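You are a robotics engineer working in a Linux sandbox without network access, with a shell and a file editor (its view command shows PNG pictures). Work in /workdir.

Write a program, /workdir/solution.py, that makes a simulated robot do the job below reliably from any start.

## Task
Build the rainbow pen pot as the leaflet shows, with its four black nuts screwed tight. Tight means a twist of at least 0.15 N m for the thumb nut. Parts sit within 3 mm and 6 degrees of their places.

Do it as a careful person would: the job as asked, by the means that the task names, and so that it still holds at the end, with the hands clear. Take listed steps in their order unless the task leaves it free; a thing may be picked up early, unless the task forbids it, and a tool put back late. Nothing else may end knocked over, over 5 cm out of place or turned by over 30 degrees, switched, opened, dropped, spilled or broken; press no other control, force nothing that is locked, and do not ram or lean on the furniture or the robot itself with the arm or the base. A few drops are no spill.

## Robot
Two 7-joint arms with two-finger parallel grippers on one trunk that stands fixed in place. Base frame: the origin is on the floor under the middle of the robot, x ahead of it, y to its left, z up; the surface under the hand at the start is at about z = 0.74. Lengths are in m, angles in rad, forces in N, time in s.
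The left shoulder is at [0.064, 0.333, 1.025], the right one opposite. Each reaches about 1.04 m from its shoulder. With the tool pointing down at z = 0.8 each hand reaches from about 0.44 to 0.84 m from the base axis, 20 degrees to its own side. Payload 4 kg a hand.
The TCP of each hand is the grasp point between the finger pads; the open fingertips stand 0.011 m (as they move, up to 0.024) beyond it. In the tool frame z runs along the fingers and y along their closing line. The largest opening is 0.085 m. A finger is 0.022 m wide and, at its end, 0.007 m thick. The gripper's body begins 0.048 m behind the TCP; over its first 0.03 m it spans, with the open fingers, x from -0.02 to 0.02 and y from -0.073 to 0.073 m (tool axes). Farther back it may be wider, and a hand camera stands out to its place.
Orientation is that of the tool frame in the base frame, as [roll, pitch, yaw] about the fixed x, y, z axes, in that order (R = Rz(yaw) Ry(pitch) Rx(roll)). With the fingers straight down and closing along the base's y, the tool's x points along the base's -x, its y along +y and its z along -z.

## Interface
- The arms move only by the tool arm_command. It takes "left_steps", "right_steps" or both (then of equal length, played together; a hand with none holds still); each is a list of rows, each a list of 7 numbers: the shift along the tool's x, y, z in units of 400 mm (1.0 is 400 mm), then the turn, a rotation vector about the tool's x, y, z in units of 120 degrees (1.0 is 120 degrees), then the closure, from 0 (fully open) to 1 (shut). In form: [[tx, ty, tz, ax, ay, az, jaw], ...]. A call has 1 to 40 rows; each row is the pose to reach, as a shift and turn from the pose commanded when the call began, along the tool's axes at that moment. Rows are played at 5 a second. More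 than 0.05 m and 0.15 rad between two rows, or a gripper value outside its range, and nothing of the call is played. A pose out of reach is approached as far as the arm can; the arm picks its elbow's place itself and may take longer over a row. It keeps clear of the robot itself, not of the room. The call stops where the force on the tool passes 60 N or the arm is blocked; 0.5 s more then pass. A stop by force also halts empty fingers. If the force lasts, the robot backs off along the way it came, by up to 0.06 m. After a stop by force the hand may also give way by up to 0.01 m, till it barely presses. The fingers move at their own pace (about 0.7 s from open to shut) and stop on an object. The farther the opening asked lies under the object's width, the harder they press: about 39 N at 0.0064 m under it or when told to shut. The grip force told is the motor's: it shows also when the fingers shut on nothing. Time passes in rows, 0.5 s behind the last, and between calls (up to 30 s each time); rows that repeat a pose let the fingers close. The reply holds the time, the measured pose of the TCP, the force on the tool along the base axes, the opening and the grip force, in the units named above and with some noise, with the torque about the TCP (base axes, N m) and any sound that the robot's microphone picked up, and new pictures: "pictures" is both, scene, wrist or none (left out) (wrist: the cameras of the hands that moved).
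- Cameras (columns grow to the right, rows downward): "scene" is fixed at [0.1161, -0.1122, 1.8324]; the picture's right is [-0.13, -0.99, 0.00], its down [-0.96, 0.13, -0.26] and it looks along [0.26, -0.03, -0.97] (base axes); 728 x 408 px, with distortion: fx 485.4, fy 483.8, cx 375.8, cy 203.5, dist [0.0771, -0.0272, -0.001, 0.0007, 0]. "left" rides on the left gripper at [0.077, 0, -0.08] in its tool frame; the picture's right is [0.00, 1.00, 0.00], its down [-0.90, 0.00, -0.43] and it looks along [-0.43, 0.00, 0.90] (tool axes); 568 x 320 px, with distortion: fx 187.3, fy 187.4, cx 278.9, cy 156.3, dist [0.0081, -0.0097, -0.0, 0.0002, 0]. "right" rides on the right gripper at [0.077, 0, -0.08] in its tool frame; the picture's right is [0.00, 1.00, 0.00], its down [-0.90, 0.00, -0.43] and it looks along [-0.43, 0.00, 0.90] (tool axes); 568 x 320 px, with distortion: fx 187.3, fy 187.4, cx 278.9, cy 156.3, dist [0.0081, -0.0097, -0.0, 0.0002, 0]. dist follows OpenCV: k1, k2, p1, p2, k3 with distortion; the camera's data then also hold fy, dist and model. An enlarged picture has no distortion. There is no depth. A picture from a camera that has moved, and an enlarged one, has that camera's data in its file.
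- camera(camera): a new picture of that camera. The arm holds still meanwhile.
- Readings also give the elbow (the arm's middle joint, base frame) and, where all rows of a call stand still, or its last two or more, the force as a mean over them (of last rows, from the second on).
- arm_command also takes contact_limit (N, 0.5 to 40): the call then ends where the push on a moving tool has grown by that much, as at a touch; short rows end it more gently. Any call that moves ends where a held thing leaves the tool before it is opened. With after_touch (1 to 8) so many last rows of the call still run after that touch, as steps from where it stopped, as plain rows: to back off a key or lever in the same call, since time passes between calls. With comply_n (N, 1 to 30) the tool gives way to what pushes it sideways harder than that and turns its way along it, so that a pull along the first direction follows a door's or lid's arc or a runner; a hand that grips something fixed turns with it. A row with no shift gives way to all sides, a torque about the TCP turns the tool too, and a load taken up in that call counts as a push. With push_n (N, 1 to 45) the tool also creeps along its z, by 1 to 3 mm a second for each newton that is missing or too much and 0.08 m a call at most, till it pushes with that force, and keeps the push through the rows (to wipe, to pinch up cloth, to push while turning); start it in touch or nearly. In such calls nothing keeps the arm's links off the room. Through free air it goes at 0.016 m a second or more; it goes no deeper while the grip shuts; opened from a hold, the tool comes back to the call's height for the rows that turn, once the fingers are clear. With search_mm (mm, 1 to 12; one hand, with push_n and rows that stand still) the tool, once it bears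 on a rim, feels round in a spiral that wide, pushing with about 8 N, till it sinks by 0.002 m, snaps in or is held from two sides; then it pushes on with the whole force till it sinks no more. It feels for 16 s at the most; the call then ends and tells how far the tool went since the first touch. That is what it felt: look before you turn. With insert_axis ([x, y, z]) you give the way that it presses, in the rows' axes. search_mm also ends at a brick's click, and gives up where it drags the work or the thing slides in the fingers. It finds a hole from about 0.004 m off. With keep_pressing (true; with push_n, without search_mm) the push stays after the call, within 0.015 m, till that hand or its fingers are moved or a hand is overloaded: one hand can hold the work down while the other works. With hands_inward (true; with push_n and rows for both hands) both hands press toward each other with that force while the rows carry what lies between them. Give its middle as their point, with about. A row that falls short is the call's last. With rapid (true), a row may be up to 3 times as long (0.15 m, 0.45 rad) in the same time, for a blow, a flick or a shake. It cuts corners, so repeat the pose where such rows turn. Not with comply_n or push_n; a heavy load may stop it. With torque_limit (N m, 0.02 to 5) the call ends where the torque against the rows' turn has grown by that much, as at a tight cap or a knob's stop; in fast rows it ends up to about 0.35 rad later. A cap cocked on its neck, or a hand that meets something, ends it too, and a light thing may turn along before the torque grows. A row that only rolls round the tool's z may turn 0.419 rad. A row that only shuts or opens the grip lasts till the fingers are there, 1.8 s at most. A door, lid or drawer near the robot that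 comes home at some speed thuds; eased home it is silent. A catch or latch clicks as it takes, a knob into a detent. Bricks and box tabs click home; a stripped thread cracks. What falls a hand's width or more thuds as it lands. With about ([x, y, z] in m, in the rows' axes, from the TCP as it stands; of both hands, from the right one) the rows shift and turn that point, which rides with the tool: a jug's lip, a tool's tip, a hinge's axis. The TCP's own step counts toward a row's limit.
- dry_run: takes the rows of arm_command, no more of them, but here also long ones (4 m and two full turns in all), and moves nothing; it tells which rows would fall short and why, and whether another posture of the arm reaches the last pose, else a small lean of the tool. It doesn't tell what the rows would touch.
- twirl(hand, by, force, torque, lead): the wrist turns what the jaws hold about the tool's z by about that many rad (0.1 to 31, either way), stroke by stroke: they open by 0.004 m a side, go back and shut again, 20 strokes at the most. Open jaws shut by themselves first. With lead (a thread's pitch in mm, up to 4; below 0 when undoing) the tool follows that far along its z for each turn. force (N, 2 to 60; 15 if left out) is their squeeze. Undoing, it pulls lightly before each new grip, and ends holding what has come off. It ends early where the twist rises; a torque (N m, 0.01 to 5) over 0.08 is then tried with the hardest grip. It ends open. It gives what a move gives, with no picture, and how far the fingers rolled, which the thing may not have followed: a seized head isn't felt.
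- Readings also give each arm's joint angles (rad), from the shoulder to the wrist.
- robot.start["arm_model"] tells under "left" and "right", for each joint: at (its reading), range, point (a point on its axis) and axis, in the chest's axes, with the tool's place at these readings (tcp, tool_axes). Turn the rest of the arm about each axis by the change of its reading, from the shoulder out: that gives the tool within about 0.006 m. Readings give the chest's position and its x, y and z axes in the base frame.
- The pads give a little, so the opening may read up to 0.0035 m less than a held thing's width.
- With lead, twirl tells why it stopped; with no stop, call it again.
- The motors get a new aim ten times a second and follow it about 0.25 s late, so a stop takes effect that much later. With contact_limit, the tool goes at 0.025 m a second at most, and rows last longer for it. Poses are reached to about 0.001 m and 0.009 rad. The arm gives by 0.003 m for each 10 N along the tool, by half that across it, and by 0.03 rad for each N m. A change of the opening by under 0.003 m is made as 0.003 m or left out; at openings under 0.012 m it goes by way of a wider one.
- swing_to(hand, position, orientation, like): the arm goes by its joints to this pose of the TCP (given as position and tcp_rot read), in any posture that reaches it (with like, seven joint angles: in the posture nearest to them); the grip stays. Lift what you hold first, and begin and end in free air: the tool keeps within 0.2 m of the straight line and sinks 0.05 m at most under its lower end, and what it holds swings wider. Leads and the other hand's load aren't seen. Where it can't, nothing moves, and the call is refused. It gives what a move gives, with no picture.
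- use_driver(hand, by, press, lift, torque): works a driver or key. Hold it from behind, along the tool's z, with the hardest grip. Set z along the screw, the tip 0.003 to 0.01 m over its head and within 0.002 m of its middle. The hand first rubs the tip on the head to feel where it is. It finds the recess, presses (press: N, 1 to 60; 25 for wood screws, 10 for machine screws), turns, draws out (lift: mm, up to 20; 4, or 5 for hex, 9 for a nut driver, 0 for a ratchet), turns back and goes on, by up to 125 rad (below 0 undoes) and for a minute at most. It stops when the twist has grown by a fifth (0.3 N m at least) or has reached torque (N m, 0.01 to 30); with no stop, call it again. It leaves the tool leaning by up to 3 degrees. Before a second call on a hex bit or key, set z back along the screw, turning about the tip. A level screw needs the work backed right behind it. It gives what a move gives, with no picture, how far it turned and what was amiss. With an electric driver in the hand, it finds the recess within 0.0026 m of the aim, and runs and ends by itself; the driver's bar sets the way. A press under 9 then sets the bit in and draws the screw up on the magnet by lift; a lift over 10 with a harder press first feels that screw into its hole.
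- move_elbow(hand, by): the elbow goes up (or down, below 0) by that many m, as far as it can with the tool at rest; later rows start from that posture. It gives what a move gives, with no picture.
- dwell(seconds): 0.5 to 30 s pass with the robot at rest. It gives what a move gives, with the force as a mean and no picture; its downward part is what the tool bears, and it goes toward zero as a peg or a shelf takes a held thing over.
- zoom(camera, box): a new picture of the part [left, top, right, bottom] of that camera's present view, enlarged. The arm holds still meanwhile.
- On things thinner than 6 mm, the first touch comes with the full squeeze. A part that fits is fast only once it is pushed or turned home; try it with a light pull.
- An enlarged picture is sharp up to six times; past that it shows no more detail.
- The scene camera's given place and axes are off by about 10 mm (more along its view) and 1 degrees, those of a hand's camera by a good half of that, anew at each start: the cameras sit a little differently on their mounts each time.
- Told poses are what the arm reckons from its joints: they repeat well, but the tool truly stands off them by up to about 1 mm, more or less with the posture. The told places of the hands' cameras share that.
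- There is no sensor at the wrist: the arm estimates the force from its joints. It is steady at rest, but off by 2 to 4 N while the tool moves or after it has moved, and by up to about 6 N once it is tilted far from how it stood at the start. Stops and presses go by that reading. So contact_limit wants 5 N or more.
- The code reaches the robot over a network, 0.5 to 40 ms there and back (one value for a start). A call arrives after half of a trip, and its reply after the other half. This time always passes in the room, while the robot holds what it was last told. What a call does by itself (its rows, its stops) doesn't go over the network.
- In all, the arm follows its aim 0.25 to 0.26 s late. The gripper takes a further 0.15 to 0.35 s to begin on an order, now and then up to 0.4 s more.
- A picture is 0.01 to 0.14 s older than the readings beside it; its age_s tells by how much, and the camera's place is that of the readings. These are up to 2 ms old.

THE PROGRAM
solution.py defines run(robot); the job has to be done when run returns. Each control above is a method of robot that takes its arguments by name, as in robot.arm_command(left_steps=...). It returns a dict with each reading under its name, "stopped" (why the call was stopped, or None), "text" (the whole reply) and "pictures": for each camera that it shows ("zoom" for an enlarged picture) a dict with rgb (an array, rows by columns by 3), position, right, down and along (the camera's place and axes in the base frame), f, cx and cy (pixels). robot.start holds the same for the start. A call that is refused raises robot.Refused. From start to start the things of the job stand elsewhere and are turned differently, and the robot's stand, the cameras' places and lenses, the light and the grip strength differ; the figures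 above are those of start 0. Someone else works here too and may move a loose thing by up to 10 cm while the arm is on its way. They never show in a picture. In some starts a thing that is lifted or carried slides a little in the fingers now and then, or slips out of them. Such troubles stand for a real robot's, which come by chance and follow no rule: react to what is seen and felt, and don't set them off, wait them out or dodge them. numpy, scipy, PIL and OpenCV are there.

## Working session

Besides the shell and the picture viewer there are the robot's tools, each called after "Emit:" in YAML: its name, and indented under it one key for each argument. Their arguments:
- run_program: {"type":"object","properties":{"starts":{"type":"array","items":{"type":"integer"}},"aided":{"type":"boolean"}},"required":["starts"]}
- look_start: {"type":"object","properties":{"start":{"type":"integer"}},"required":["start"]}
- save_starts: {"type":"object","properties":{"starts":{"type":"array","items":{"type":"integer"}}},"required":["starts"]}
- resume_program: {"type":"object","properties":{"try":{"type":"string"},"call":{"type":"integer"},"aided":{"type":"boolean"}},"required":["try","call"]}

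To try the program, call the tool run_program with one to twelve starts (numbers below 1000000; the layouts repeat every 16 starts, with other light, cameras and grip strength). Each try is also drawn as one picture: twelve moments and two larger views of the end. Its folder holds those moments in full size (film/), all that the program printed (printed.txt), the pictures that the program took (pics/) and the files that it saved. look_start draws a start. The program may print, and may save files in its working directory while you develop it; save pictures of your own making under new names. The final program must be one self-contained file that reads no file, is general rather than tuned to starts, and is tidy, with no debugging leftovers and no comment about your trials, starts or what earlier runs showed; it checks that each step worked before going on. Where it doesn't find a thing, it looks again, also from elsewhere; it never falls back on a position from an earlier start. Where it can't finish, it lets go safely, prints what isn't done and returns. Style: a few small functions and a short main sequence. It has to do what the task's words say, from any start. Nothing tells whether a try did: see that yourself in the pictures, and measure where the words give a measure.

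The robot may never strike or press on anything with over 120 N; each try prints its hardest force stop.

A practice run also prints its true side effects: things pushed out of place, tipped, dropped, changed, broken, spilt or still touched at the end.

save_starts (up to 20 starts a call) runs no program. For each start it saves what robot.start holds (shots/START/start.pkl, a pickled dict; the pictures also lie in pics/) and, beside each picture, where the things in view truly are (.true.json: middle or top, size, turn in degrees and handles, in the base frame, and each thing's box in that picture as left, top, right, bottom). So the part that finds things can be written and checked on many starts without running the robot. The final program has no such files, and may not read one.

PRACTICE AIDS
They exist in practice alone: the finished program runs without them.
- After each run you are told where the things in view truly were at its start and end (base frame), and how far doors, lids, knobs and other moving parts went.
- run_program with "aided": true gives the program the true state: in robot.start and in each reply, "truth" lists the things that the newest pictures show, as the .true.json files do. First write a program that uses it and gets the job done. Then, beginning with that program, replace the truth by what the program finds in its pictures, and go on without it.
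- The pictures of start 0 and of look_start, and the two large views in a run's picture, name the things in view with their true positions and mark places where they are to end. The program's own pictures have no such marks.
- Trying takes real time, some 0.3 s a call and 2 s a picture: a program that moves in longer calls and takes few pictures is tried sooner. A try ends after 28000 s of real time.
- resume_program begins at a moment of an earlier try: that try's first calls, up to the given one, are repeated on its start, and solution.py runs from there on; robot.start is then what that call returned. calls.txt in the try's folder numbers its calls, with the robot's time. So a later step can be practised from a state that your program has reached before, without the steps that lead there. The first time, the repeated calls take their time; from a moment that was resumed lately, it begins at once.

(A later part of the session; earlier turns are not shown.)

Emit:
run_program:
  starts: [112,113,114,115,116,117,118,120,121,122,123,124]
  aided: true

```text
start 112: the program ran to its end; ended at 467 s after 277 calls; force stops 0; side effects: none; picture: runs/024_start112/film.png
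truly, at the start (base frame, m): pot base middle [0.315, -0.173, 0.798], turned -155.0 degrees; drilled stick middle [0.395, -0.476, 0.746], turned -123.0 degrees; drilled stick middle [0.499, 0.085, 0.746], turned 175.0 degrees; drilled stick middle [0.532, -0.19, 0.746], turned -86.0 degrees; drilled stick middle [0.339, -0.032, 0.746], turned -5.0 degrees; drilled stick middle [0.279, -0.554, 0.746], turned -25.0 degrees; drilled stick middle [0.308, -0.306, 0.746], turned -16.0 degrees; barrel bead middle [0.467, 0.147, 0.748], turned -4.0 degrees; barrel bead middle [0.479, -0.113, 0.748], turned 99.0 degrees; barrel bead middle [0.415, 0.219, 0.748], turned -101.0 degrees; barrel bead middle [0.266, 0.05, 0.748], turned -165.0 degrees; drilled stick middle [0.328, 0.212, 0.746], turned 62.0 degrees; drilled stick middle [0.344, 0.085, 0.746], turned 124.0 degrees; drilled stick middle [0.541, -0.034, 0.746], turned -43.0 degrees; drilled stick middle [0.223, 0.032, 0.746], turned -94.0 degrees; drilled stick middle [0.456, -0.263, 0.746], turned -79.0 degrees
truly, at the end (base frame, m): pot base middle [0.315, -0.173, 0.798], turned -155.0 degrees; drilled stick middle [0.276, -0.191, 0.764], turned -65.0 degrees; drilled stick middle [0.354, -0.155, 0.764], turned -65.0 degrees; drilled stick middle [0.333, -0.212, 0.776], turned -154.0 degrees; drilled stick middle [0.296, -0.134, 0.776], turned 25.0 degrees; drilled stick middle [0.306, -0.187, 0.779], turned 49.0 degrees; drilled stick middle [0.354, -0.155, 0.793], turned 115.0 degrees; barrel bead middle [0.467, 0.147, 0.748], turned -4.0 degrees; barrel bead middle [0.479, -0.113, 0.748], turned 99.0 degrees; barrel bead middle [0.415, 0.219, 0.748], turned -101.0 degrees; barrel bead middle [0.266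, 0.05, 0.748], turned -165.0 degrees; drilled stick middle [0.328, 0.212, 0.746], turned 62.0 degrees; drilled stick middle [0.344, 0.085, 0.746], turned 124.0 degrees; drilled stick middle [0.541, -0.034, 0.746], turned -43.0 degrees; drilled stick middle [0.223, 0.032, 0.746], turned -94.0 degrees; drilled stick middle [0.456, -0.263, 0.746], turned -79.0 degrees
Not done: no yellow part could be found and taken
wall 529 cpu 49

start 113: the program ran to its end; ended at 549 s after 319 calls; force stops 0; side effects: none; picture: runs/024_start113/film.png
truly, at the start (base frame, m): pot base middle [0.54, -0.242, 0.798], turned -7.0 degrees; drilled stick middle [0.319, -0.285, 0.746], turned -110.0 degrees; drilled stick middle [0.689, -0.122, 0.746], turned -99.0 degrees; drilled stick middle [0.521, -0.542, 0.746], turned 96.0 degrees; drilled stick middle [0.727, 0.062, 0.746], turned -13.0 degrees; drilled stick middle [0.408, -0.332, 0.746], turned -84.0 degrees; drilled stick middle [0.38, -0.52, 0.746], turned -179.0 degrees; barrel bead middle [0.398, -0.066, 0.748], turned 66.0 degrees; barrel bead middle [0.641, -0.109, 0.748], turned -41.0 degrees; barrel bead middle [0.616, -0.061, 0.748], turned -17.0 degrees; barrel bead middle [0.362, 0.024, 0.748], turned 105.0 degrees; drilled stick middle [0.394, -0.173, 0.746], turned -74.0 degrees; drilled stick middle [0.526, 0.146, 0.746], turned 165.0 degrees; drilled stick middle [0.507, -0.112, 0.746], turned -34.0 degrees; drilled stick middle [0.522, 0.013, 0.746], turned 12.0 degrees; drilled stick middle [0.566, -0.38, 0.746], turned 0.0 degrees
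truly, at the end (base frame, m): pot base middle [0.543, -0.242, 0.798], turned -6.0 degrees; drilled stick middle [0.539, -0.284, 0.764], turned 173.0 degrees; drilled stick middle [0.548, -0.199, 0.764], turned 173.0 degrees; drilled stick middle [0.586, -0.246, 0.776], turned -97.0 degrees; drilled stick middle [0.501, -0.238, 0.776], turned 84.0 degrees; drilled stick middle [0.539, -0.284, 0.788], turned -6.0 degrees; drilled stick middle [0.548, -0.2, 0.788], turned 174.0 degrees; barrel bead middle [0.505, -0.194, 0.802], turned 12.0 degrees; barrel bead middle [0.641, -0.109, 0.748], turned -41.0 degrees; barrel bead middle [0.616, -0.061, 0.748], turned -17.0 degrees; barrel bead middle [0.362, 0.024, 0.748], turned 105.0 degrees; drilled stick middle [0.394, -0.173, 0.746], turned -74.0 degrees; drilled stick middle [0.526, 0.146, 0.746], turned 165.0 degrees; drilled stick middle [0.507, -0.112, 0.746], turned -34.0 degrees; drilled stick middle [0.522, 0.013, 0.746], turned 12.0 degrees; drilled stick middle [0.566, -0.38, 0.746], turned 0.0 degrees
Not done: enough
wall 645 cpu 57

start 114: the program ran to its end; ended at 654 s after 400 calls; force stops 0; side effects: pp bead2 on the floor; picture: runs/024_start114/film.png
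truly, at the start (base frame, m): pot base middle [0.359, -0.22, 0.798], turned -118.0 degrees; drilled stick middle [0.29, -0.526, 0.746], turned 85.0 degrees; drilled stick middle [0.717, 0.066, 0.746], turned -151.0 degrees; drilled stick middle [0.522, -0.332, 0.746], turned -120.0 degrees; drilled stick middle [0.631, 0.137, 0.746], turned 175.0 degrees; drilled stick middle [0.629, -0.572, 0.746], turned 169.0 degrees; drilled stick middle [0.361, -0.404, 0.746], turned 4.0 degrees; barrel bead middle [0.349, -0.057, 0.748], turned 125.0 degrees; barrel bead middle [0.304, 0.128, 0.748], turned -117.0 degrees; barrel bead middle [0.291, -0.044, 0.748], turned 68.0 degrees; barrel bead middle [0.489, -0.132, 0.748], turned 157.0 degrees; drilled stick middle [0.652, -0.015, 0.746], turned -11.0 degrees; drilled stick middle [0.443, 0.063, 0.746], turned -53.0 degrees; drilled stick middle [0.581, -0.091, 0.746], turned -143.0 degrees; drilled stick middle [0.461, -0.044, 0.746], turned 26.0 degrees; drilled stick middle [0.488, -0.465, 0.746], turned 150.0 degrees
truly, at the end (base frame, m): pot base middle [0.36, -0.218, 0.798], turned -118.0 degrees; drilled stick middle [0.397, -0.238, 0.764], turned -118.0 degrees; drilled stick middle [0.322, -0.197, 0.764], turned -118.0 degrees; drilled stick middle [0.34, -0.255, 0.776], turned 152.0 degrees; drilled stick middle [0.38, -0.18, 0.776], turned 152.0 degrees; drilled stick middle [0.322, -0.197, 0.788], turned -118.0 degrees; drilled stick middle [0.397, -0.238, 0.788], turned 62.0 degrees; barrel bead middle [0.302, -0.236, 0.802], turned 140.0 degrees; barrel bead middle [0.342, -0.16, 0.802], turned 165.0 degrees; barrel bead middle [0.417, -0.2, 0.802], turned -74.0 degrees; drilled stick middle [0.652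, -0.015, 0.746], turned -11.0 degrees; drilled stick middle [0.443, 0.063, 0.746], turned -53.0 degrees; drilled stick middle [0.581, -0.091, 0.746], turned -143.0 degrees; drilled stick middle [0.461, -0.044, 0.746], turned 26.0 degrees; drilled stick middle [0.488, -0.465, 0.746], turned 150.0 degrees; drilled stick middle [0.593, -0.254, 0.746], turned 89.0 degrees
Not done: no bead part could be found and taken
wall 736 cpu 59

start 115: the program ran to its end; ended at 760 s after 492 calls; force stops 0; side effects: none; picture: runs/024_start115/film.png
truly, at the start (base frame, m): pot base middle [0.388, -0.176, 0.798], turned 89.0 degrees; drilled stick middle [0.293, -0.643, 0.746], turned -3.0 degrees; drilled stick middle [0.423, 0.076, 0.746], turned -110.0 degrees; drilled stick middle [0.505, -0.402, 0.746], turned 21.0 degrees; drilled stick middle [0.293, -0.054, 0.746], turned -1.0 degrees; drilled stick middle [0.354, -0.351, 0.746], turned 43.0 degrees; drilled stick middle [0.36, -0.439, 0.746], turned -174.0 degrees; barrel bead middle [0.338, 0.141, 0.748], turned 174.0 degrees; barrel bead middle [0.285, 0.141, 0.748], turned 17.0 degrees; barrel bead middle [0.243, 0.039, 0.748], turned 160.0 degrees; barrel bead middle [0.356, 0.199, 0.748], turned 7.0 degrees; drilled stick middle [0.544, -0.145, 0.746], turned -86.0 degrees; drilled stick middle [0.618, 0.079, 0.746], turned 19.0 degrees; drilled stick middle [0.333, 0.034, 0.746], turned 63.0 degrees; drilled stick middle [0.255, -0.132, 0.746], turned 51.0 degrees; drilled stick middle [0.344, -0.512, 0.746], turned 168.0 degrees
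truly, at the end (base frame, m): pot base middle [0.39, -0.174, 0.798], turned 89.0 degrees; drilled stick middle [0.39, -0.217, 0.764], turned -1.0 degrees; drilled stick middle [0.392, -0.131, 0.764], turned 179.0 degrees; drilled stick middle [0.433, -0.175, 0.776], turned 89.0 degrees; drilled stick middle [0.348, -0.173, 0.776], turned 89.0 degrees; drilled stick middle [0.392, -0.132, 0.788], turned -1.0 degrees; drilled stick middle [0.39, -0.216, 0.788], turned 179.0 degrees; barrel bead middle [0.347, -0.216, 0.802], turned 135.0 degrees; barrel bead middle [0.432, -0.218, 0.802], turned 39.0 degrees; barrel bead middle [0.434, -0.133, 0.802], turned -149.0 degrees; drilled stick middle [0.433, -0.174, 0.816], turned -91.0 degrees; drilled stick middle [0.347, -0.173, 0.816], turned 89.0 degrees; drilled stick middle [0.391, -0.131, 0.828], turned -1.0 degrees; drilled stick middle [0.39, -0.217, 0.828], turned -1.0 degrees; drilled stick middle [0.344, -0.512, 0.746], turned 168.0 degrees; drilled stick middle [0.386, -0.184, 0.839], turned 105.0 degrees
Not done: the pot could not be made out
wall 870 cpu 70

start 116: the program ran to its end; ended at 1644 s after 898 calls; force stops 0; side effects: none; picture: runs/024_start116/film.png
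truly, at the start (base frame, m): pot base middle [0.455, -0.23, 0.798], turned -90.0 degrees; drilled stick middle [0.447, -0.583, 0.746], turned -4.0 degrees; drilled stick middle [0.6, 0.032, 0.746], turned 81.0 degrees; drilled stick middle [0.579, -0.357, 0.746], turned 54.0 degrees; drilled stick middle [0.443, 0.039, 0.746], turned -2.0 degrees; drilled stick middle [0.313, -0.382, 0.746], turned -48.0 degrees; drilled stick middle [0.455, -0.399, 0.746], turned 164.0 degrees; barrel bead middle [0.469, 0.157, 0.748], turned 25.0 degrees; barrel bead middle [0.35, -0.149, 0.748], turned 49.0 degrees; barrel bead middle [0.599, 0.125, 0.748], turned 141.0 degrees; barrel bead middle [0.321, 0.097, 0.748], turned 176.0 degrees; drilled stick middle [0.454, -0.114, 0.746], turned -8.0 degrees; drilled stick middle [0.264, -0.024, 0.746], turned -83.0 degrees; drilled stick middle [0.579, -0.101, 0.746], turned -64.0 degrees; drilled stick middle [0.433, -0.036, 0.746], turned -16.0 degrees; drilled stick middle [0.593, -0.54, 0.746], turned 0.0 degrees
truly, at the end (base frame, m): pot base middle [0.461, -0.232, 0.798], turned -92.0 degrees; drilled stick middle [0.459, -0.275, 0.764], turned -3.0 degrees; drilled stick middle [0.463, -0.19, 0.764], turned -2.0 degrees; drilled stick middle [0.504, -0.234, 0.776], turned 88.0 degrees; drilled stick middle [0.419, -0.23, 0.776], turned 88.0 degrees; drilled stick middle [0.46, -0.275, 0.788], turned -3.0 degrees; drilled stick middle [0.464, -0.19, 0.788], turned 178.0 degrees; barrel bead middle [0.417, -0.273, 0.802], turned 46.0 degrees; barrel bead middle [0.502, -0.277, 0.802], turned -167.0 degrees; barrel bead middle [0.421, -0.188, 0.802], turned 103.0 degrees; drilled stick middle [0.419, -0.23, 0.815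], turned 87.0 degrees; drilled stick middle [0.504, -0.234, 0.815], turned -93.0 degrees; drilled stick middle [0.463, -0.19, 0.827], turned -3.0 degrees; drilled stick middle [0.46, -0.275, 0.827], turned -3.0 degrees; drilled stick middle [0.504, -0.234, 0.839], turned 87.0 degrees; drilled stick middle [0.419, -0.231, 0.839], turned -93.0 degrees
Not done: no nut part could be found and taken
wall 2122 cpu 113

start 117: the program ran to its end; ended at 160 s after 109 calls; force stops 0; side effects: none; picture: runs/024_start117/film.png
truly, at the start (base frame, m): pot base middle [0.351, -0.155, 0.798], turned -177.0 degrees; drilled stick middle [0.445, -0.382, 0.746], turned 17.0 degrees; drilled stick middle [0.547, 0.239, 0.746], turned -112.0 degrees; drilled stick middle [0.456, -0.229, 0.746], turned -93.0 degrees; drilled stick middle [0.285, -0.012, 0.746], turned 82.0 degrees; drilled stick middle [0.419, -0.318, 0.746], turned 7.0 degrees; drilled stick middle [0.565, -0.311, 0.746], turned -177.0 degrees; barrel bead middle [0.29, 0.238, 0.748], turned 135.0 degrees; barrel bead middle [0.557, -0.032, 0.748], turned -169.0 degrees; barrel bead middle [0.466, 0.133, 0.748], turned 103.0 degrees; barrel bead middle [0.577, 0.033, 0.748], turned -17.0 degrees; drilled stick middle [0.488, 0.047, 0.746], turned 4.0 degrees; drilled stick middle [0.358, 0.132, 0.746], turned -60.0 degrees; drilled stick middle [0.499, -0.061, 0.746], turned -95.0 degrees; drilled stick middle [0.429, 0.275, 0.746], turned 162.0 degrees; drilled stick middle [0.695, -0.478, 0.746], turned -36.0 degrees
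truly, at the end (base frame, m): pot base middle [0.352, -0.155, 0.798], turned -176.0 degrees; drilled stick middle [0.355, -0.197, 0.764], turned 4.0 degrees; drilled stick middle [0.281, 0.101, 0.746], turned 162.0 degrees; drilled stick middle [0.456, -0.229, 0.746], turned -93.0 degrees; drilled stick middle [0.285, -0.012, 0.746], turned 82.0 degrees; drilled stick middle [0.419, -0.318, 0.746], turned 7.0 degrees; drilled stick middle [0.565, -0.311, 0.746], turned -177.0 degrees; barrel bead middle [0.29, 0.238, 0.748], turned 135.0 degrees; barrel bead middle [0.557, -0.032, 0.748], turned -169.0 degrees; barrel bead middle [0.466, 0.133, 0.748], turned 103.0 degrees; barrel bead middle [0.577, 0.033, 0.748], turned -17.0 degrees; drilled stick middle [0.488, 0.047, 0.746], turned 4.0 degrees; drilled stick middle [0.358, 0.132, 0.746], turned -60.0 degrees; drilled stick middle [0.499, -0.061, 0.746], turned -95.0 degrees; drilled stick middle [0.429, 0.275, 0.746], turned 162.0 degrees; drilled stick middle [0.695, -0.478, 0.746], turned -36.0 degrees
Not done: no red part could be found and taken
wall 242 cpu 30

start 118: the program ran to its end; ended at 751 s after 454 calls; force stops 0; side effects: none; picture: runs/024_start118/film.png
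truly, at the start (base frame, m): pot base middle [0.365, -0.12, 0.798], turned 140.0 degrees; drilled stick middle [0.335, -0.443, 0.746], turned -92.0 degrees; drilled stick middle [0.553, 0.071, 0.746], turned 6.0 degrees; drilled stick middle [0.544, -0.195, 0.746], turned 21.0 degrees; drilled stick middle [0.352, -0.002, 0.746], turned 2.0 degrees; drilled stick middle [0.478, -0.597, 0.746], turned 54.0 degrees; drilled stick middle [0.343, -0.317, 0.746], turned 1.0 degrees; barrel bead middle [0.499, 0.139, 0.748], turned 80.0 degrees; barrel bead middle [0.433, 0.139, 0.748], turned 138.0 degrees; barrel bead middle [0.495, 0.006, 0.748], turned 47.0 degrees; barrel bead middle [0.541, -0.011, 0.748], turned -152.0 degrees; drilled stick middle [0.564, -0.074, 0.746], turned 153.0 degrees; drilled stick middle [0.389, 0.2, 0.746], turned 173.0 degrees; drilled stick middle [0.61, 0.199, 0.746], turned -121.0 degrees; drilled stick middle [0.34, 0.076, 0.746], turned 176.0 degrees; drilled stick middle [0.388, -0.494, 0.746], turned -93.0 degrees
truly, at the end (base frame, m): pot base middle [0.367, -0.12, 0.798], turned 139.0 degrees; drilled stick middle [0.338, -0.153, 0.764], turned -41.0 degrees; drilled stick middle [0.395, -0.088, 0.764], turned -41.0 degrees; drilled stick middle [0.399, -0.148, 0.776], turned 49.0 degrees; drilled stick middle [0.334, -0.092, 0.776], turned 49.0 degrees; drilled stick middle [0.339, -0.152, 0.788], turned -41.0 degrees; drilled stick middle [0.395, -0.088, 0.788], turned -41.0 degrees; barrel bead middle [0.509, 0.235, 0.748], turned 92.0 degrees; barrel bead middle [0.363, -0.059, 0.802], turned -86.0 degrees; barrel bead middle [0.427, -0.116, 0.802], turned -175.0 degrees; barrel bead middle [0.563, -0.029, 0.751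], turned -17.0 degrees; drilled stick middle [0.564, -0.074, 0.746], turned 153.0 degrees; drilled stick middle [0.389, 0.2, 0.746], turned 173.0 degrees; drilled stick middle [0.61, 0.199, 0.746], turned -121.0 degrees; drilled stick middle [0.34, 0.077, 0.746], turned 177.0 degrees; drilled stick middle [0.388, -0.494, 0.746], turned -93.0 degrees
Not done: enough
wall 839 cpu 75

start 120: the program ran to its end; ended at 642 s after 398 calls; force stops 0; side effects: none; picture: runs/024_start120/film.png
truly, at the start (base frame, m): pot base middle [0.487, -0.163, 0.798], turned -16.0 degrees; drilled stick middle [0.355, -0.601, 0.746], turned 170.0 degrees; drilled stick middle [0.648, 0.179, 0.746], turned -71.0 degrees; drilled stick middle [0.308, -0.209, 0.746], turned 23.0 degrees; drilled stick middle [0.405, -0.05, 0.746], turned 1.0 degrees; drilled stick middle [0.321, -0.4, 0.746], turned -100.0 degrees; drilled stick middle [0.438, -0.324, 0.746], turned -98.0 degrees; barrel bead middle [0.563, -0.008, 0.748], turned -10.0 degrees; barrel bead middle [0.459, 0.011, 0.748], turned 131.0 degrees; barrel bead middle [0.373, 0.172, 0.748], turned 130.0 degrees; barrel bead middle [0.304, -0.08, 0.748], turned -64.0 degrees; drilled stick middle [0.422, 0.083, 0.746], turned 32.0 degrees; drilled stick middle [0.299, 0.105, 0.746], turned -148.0 degrees; drilled stick middle [0.481, 0.197, 0.746], turned -108.0 degrees; drilled stick middle [0.321, -0.126, 0.746], turned -4.0 degrees; drilled stick middle [0.466, -0.553, 0.746], turned 120.0 degrees
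truly, at the end (base frame, m): pot base middle [0.487, -0.16, 0.798], turned -16.0 degrees; drilled stick middle [0.446, -0.149, 0.764], turned -106.0 degrees; drilled stick middle [0.528, -0.172, 0.764], turned -106.0 degrees; drilled stick middle [0.475, -0.201, 0.776], turned -16.0 degrees; drilled stick middle [0.499, -0.119, 0.776], turned -16.0 degrees; drilled stick middle [0.446, -0.148, 0.788], turned 74.0 degrees; drilled stick middle [0.528, -0.172, 0.788], turned -106.0 degrees; barrel bead middle [0.516, -0.213, 0.802], turned 19.0 degrees; barrel bead middle [0.54, -0.131, 0.802], turned -22.0 degrees; barrel bead middle [0.458, -0.107, 0.802], turned 52.0 degrees; barrel bead middle [0.434, -0.189, 0.802], turned -172.0 degrees; drilled stick middle [0.499, -0.119, 0.816], turned -16.0 degrees; drilled stick middle [0.475, -0.201, 0.816], turned 164.0 degrees; drilled stick middle [0.446, -0.149, 0.828], turned -106.0 degrees; drilled stick middle [0.528, -0.172, 0.828], turned 74.0 degrees; drilled stick middle [0.466, -0.553, 0.746], turned 120.0 degrees
Not done: enough
wall 766 cpu 55

start 121: the program ran to its end; ended at 1173 s after 646 calls; force stops 0; side effects: none; picture: runs/024_start121/film.png
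truly, at the start (base frame, m): pot base middle [0.466, -0.193, 0.798], turned -89.0 degrees; drilled stick middle [0.34, -0.465, 0.746], turned 56.0 degrees; drilled stick middle [0.533, 0.153, 0.746], turned 29.0 degrees; drilled stick middle [0.575, -0.219, 0.746], turned -81.0 degrees; drilled stick middle [0.372, -0.076, 0.746], turned -3.0 degrees; drilled stick middle [0.39, -0.603, 0.746], turned 63.0 degrees; drilled stick middle [0.305, -0.295, 0.746], turned -73.0 degrees; barrel bead middle [0.482, -0.026, 0.748], turned 62.0 degrees; barrel bead middle [0.351, -0.016, 0.748], turned -78.0 degrees; barrel bead middle [0.569, -0.011, 0.748], turned -51.0 degrees; barrel bead middle [0.282, 0.07, 0.748], turned -44.0 degrees; drilled stick middle [0.546, 0.056, 0.746], turned 170.0 degrees; drilled stick middle [0.31, 0.168, 0.746], turned 106.0 degrees; drilled stick middle [0.565, -0.099, 0.746], turned 178.0 degrees; drilled stick middle [0.414, 0.036, 0.746], turned -11.0 degrees; drilled stick middle [0.513, -0.427, 0.746], turned -22.0 degrees
truly, at the end (base frame, m): pot base middle [0.473, -0.193, 0.798], turned -95.0 degrees; drilled stick middle [0.469, -0.235, 0.764], turned -6.0 degrees; drilled stick middle [0.477, -0.15, 0.764], turned -5.0 degrees; drilled stick middle [0.516, -0.196, 0.776], turned 85.0 degrees; drilled stick middle [0.43, -0.189, 0.776], turned 85.0 degrees; drilled stick middle [0.469, -0.235, 0.788], turned 175.0 degrees; drilled stick middle [0.477, -0.15, 0.788], turned 175.0 degrees; barrel bead middle [0.426, -0.231, 0.802], turned -15.0 degrees; barrel bead middle [0.511, -0.239, 0.802], turned -13.0 degrees; barrel bead middle [0.434, -0.146, 0.802], turned -110.0 degrees; drilled stick middle [0.515, -0.197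, 0.815], turned -95.0 degrees; drilled stick middle [0.43, -0.189, 0.815], turned 85.0 degrees; drilled stick middle [0.469, -0.235, 0.827], turned 174.0 degrees; drilled stick middle [0.477, -0.15, 0.827], turned -5.0 degrees; drilled stick middle [0.43, -0.189, 0.839], turned -95.0 degrees; drilled stick middle [0.516, -0.197, 0.839], turned 85.0 degrees
Not done: enough
wall 1480 cpu 82

start 122: the program ran to its end; ended at 111 s after 65 calls; force stops 0; side effects: none; picture: runs/024_start122/film.png
truly, at the start (base frame, m): pot base middle [0.432, -0.236, 0.798], turned -92.0 degrees; drilled stick middle [0.638, -0.528, 0.746], turned -84.0 degrees; drilled stick middle [0.51, -0.054, 0.746], turned -18.0 degrees; drilled stick middle [0.315, -0.227, 0.746], turned 92.0 degrees; drilled stick middle [0.369, -0.068, 0.746], turned 21.0 degrees; drilled stick middle [0.474, -0.384, 0.746], turned -64.0 degrees; drilled stick middle [0.448, -0.495, 0.746], turned 31.0 degrees; barrel bead middle [0.32, 0.156, 0.748], turned -116.0 degrees; barrel bead middle [0.449, 0.094, 0.748], turned 80.0 degrees; barrel bead middle [0.552, 0.05, 0.748], turned -72.0 degrees; barrel bead middle [0.269, -0.131, 0.748], turned -152.0 degrees; drilled stick middle [0.393, 0.136, 0.746], turned -72.0 degrees; drilled stick middle [0.303, 0.046, 0.746], turned -133.0 degrees; drilled stick middle [0.355, -0.364, 0.746], turned -178.0 degrees; drilled stick middle [0.368, -0.138, 0.746], turned -5.0 degrees; drilled stick middle [0.59, -0.232, 0.746], turned -110.0 degrees
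truly, at the end (base frame, m): pot base middle [0.432, -0.236, 0.798], turned -92.0 degrees; drilled stick middle [0.638, -0.528, 0.746], turned -84.0 degrees; drilled stick middle [0.673, -0.356, 0.746], turned 92.0 degrees; drilled stick middle [0.315, -0.227, 0.746], turned 92.0 degrees; drilled stick middle [0.369, -0.068, 0.746], turned 21.0 degrees; drilled stick middle [0.474, -0.384, 0.746], turned -64.0 degrees; drilled stick middle [0.448, -0.495, 0.746], turned 31.0 degrees; barrel bead middle [0.32, 0.156, 0.748], turned -116.0 degrees; barrel bead middle [0.449, 0.094, 0.748], turned 80.0 degrees; barrel bead middle [0.552, 0.05, 0.748], turned -72.0 degrees; barrel bead middle [0.269, -0.131, 0.748], turned -152.0 degrees; drilled stick middle [0.393, 0.136, 0.746], turned -72.0 degrees; drilled stick middle [0.303, 0.046, 0.746], turned -133.0 degrees; drilled stick middle [0.355, -0.364, 0.746], turned -178.0 degrees; drilled stick middle [0.368, -0.138, 0.746], turned -5.0 degrees; drilled stick middle [0.59, -0.232, 0.746], turned -110.0 degrees
Not done: the pot could not be made out
wall 185 cpu 24

start 123: the program ran to its end; ended at 798 s after 460 calls; force stops 0; side effects: none; picture: runs/024_start123/film.png
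truly, at the start (base frame, m): pot base middle [0.335, -0.087, 0.798], turned 1.0 degrees; drilled stick middle [0.462, -0.522, 0.746], turned 127.0 degrees; drilled stick middle [0.337, 0.11, 0.746], turned 27.0 degrees; drilled stick middle [0.333, -0.58, 0.746], turned 71.0 degrees; drilled stick middle [0.614, 0.187, 0.746], turned 25.0 degrees; drilled stick middle [0.347, -0.267, 0.746], turned 7.0 degrees; drilled stick middle [0.331, 0.045, 0.746], turned 8.0 degrees; barrel bead middle [0.496, 0.161, 0.748], turned -121.0 degrees; barrel bead middle [0.424, 0.039, 0.748], turned -157.0 degrees; barrel bead middle [0.44, 0.158, 0.748], turned 11.0 degrees; barrel bead middle [0.442, -0.096, 0.748], turned 110.0 degrees; drilled stick middle [0.23, 0.051, 0.746], turned -75.0 degrees; drilled stick middle [0.43, 0.225, 0.746], turned -16.0 degrees; drilled stick middle [0.244, -0.234, 0.746], turned 113.0 degrees; drilled stick middle [0.25, 0.238, 0.746], turned 99.0 degrees; drilled stick middle [0.542, -0.197, 0.746], turned -88.0 degrees
truly, at the end (base frame, m): pot base middle [0.337, -0.087, 0.798], turned 1.0 degrees; drilled stick middle [0.338, -0.13, 0.764], turned -179.0 degrees; drilled stick middle [0.337, -0.044, 0.764], turned 1.0 degrees; drilled stick middle [0.295, -0.088, 0.776], turned -89.0 degrees; drilled stick middle [0.38, -0.086, 0.776], turned 91.0 degrees; drilled stick middle [0.338, -0.13, 0.788], turned 1.0 degrees; drilled stick middle [0.336, -0.045, 0.788], turned 1.0 degrees; barrel bead middle [0.381, -0.129, 0.802], turned -103.0 degrees; barrel bead middle [0.379, -0.044, 0.802], turned 69.0 degrees; barrel bead middle [0.294, -0.045, 0.802], turned -34.0 degrees; barrel bead middle [0.296, -0.13, 0.802], turned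 106.0 degrees; drilled stick middle [0.295, -0.088, 0.815], turned -89.0 degrees; drilled stick middle [0.38, -0.087, 0.815], turned 91.0 degrees; drilled stick middle [0.338, -0.13, 0.827], turned 1.0 degrees; drilled stick middle [0.337, -0.045, 0.827], turned 1.0 degrees; drilled stick middle [0.38, -0.087, 0.839], turned -89.0 degrees
Not done: enough
wall 925 cpu 57

start 124: the program ran to its end; ended at 502 s after 305 calls; force stops 0; side effects: none; picture: runs/024_start124/film.png
truly, at the start (base frame, m): pot base middle [0.499, -0.231, 0.798], turned -93.0 degrees; drilled stick middle [0.54, -0.349, 0.746], turned -174.0 degrees; drilled stick middle [0.704, 0.121, 0.746], turned -107.0 degrees; drilled stick middle [0.373, -0.388, 0.746], turned -28.0 degrees; drilled stick middle [0.371, -0.12, 0.746], turned -48.0 degrees; drilled stick middle [0.648, -0.587, 0.746], turned -155.0 degrees; drilled stick middle [0.43, -0.578, 0.746], turned 134.0 degrees; barrel bead middle [0.488, 0.071, 0.748], turned -88.0 degrees; barrel bead middle [0.597, 0.113, 0.748], turned 138.0 degrees; barrel bead middle [0.559, -0.069, 0.748], turned 47.0 degrees; barrel bead middle [0.536, 0.125, 0.748], turned -60.0 degrees; drilled stick middle [0.669, -0.29, 0.746], turned 66.0 degrees; drilled stick middle [0.395, 0.076, 0.746], turned -88.0 degrees; drilled stick middle [0.667, -0.063, 0.746], turned -112.0 degrees; drilled stick middle [0.503, 0.006, 0.746], turned 35.0 degrees; drilled stick middle [0.609, -0.481, 0.746], turned -174.0 degrees
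truly, at the end (base frame, m): pot base middle [0.501, -0.231, 0.798], turned -93.0 degrees; drilled stick middle [0.499, -0.273, 0.764], turned 177.0 degrees; drilled stick middle [0.504, -0.187, 0.764], turned -3.0 degrees; drilled stick middle [0.458, -0.229, 0.776], turned 87.0 degrees; drilled stick middle [0.544, -0.232, 0.776], turned -93.0 degrees; drilled stick middle [0.504, -0.188, 0.788], turned 177.0 degrees; drilled stick middle [0.499, -0.273, 0.788], turned 177.0 degrees; barrel bead middle [0.456, -0.271, 0.802], turned 167.0 degrees; barrel bead middle [0.597, 0.113, 0.748], turned 138.0 degrees; barrel bead middle [0.546, -0.19, 0.802], turned -75.0 degrees; barrel bead middle [0.461, -0.186, 0.802], turned -116.0 degrees; drilled stick middle [0.669, -0.29, 0.746], turned 66.0 degrees; drilled stick middle [0.395, 0.076, 0.746], turned -88.0 degrees; drilled stick middle [0.667, -0.063, 0.746], turned -112.0 degrees; drilled stick middle [0.504, 0.008, 0.746], turned 33.0 degrees; drilled stick middle [0.609, -0.481, 0.746], turned -174.0 degrees
Not done: enough
wall 603 cpu 50
```

```bash
cd /workdir && ls && wc -l src/*.py && ls runs | tail -15
```

```text
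dev
pics
runs
shots
solution.py
src
src_v1
src_v2
src_v3
start0
v
  105 src/1_kit.py
  294 src/2_vision.py
  161 src/3_arm.py
  474 src/4_job.py
 1034 total
023_start97
023_start98
023_start99
024_start112
024_start113
024_start114
024_start115
024_start116
024_start117
024_start118
024_start120
024_start121
024_start122
024_start123
024_start124
```

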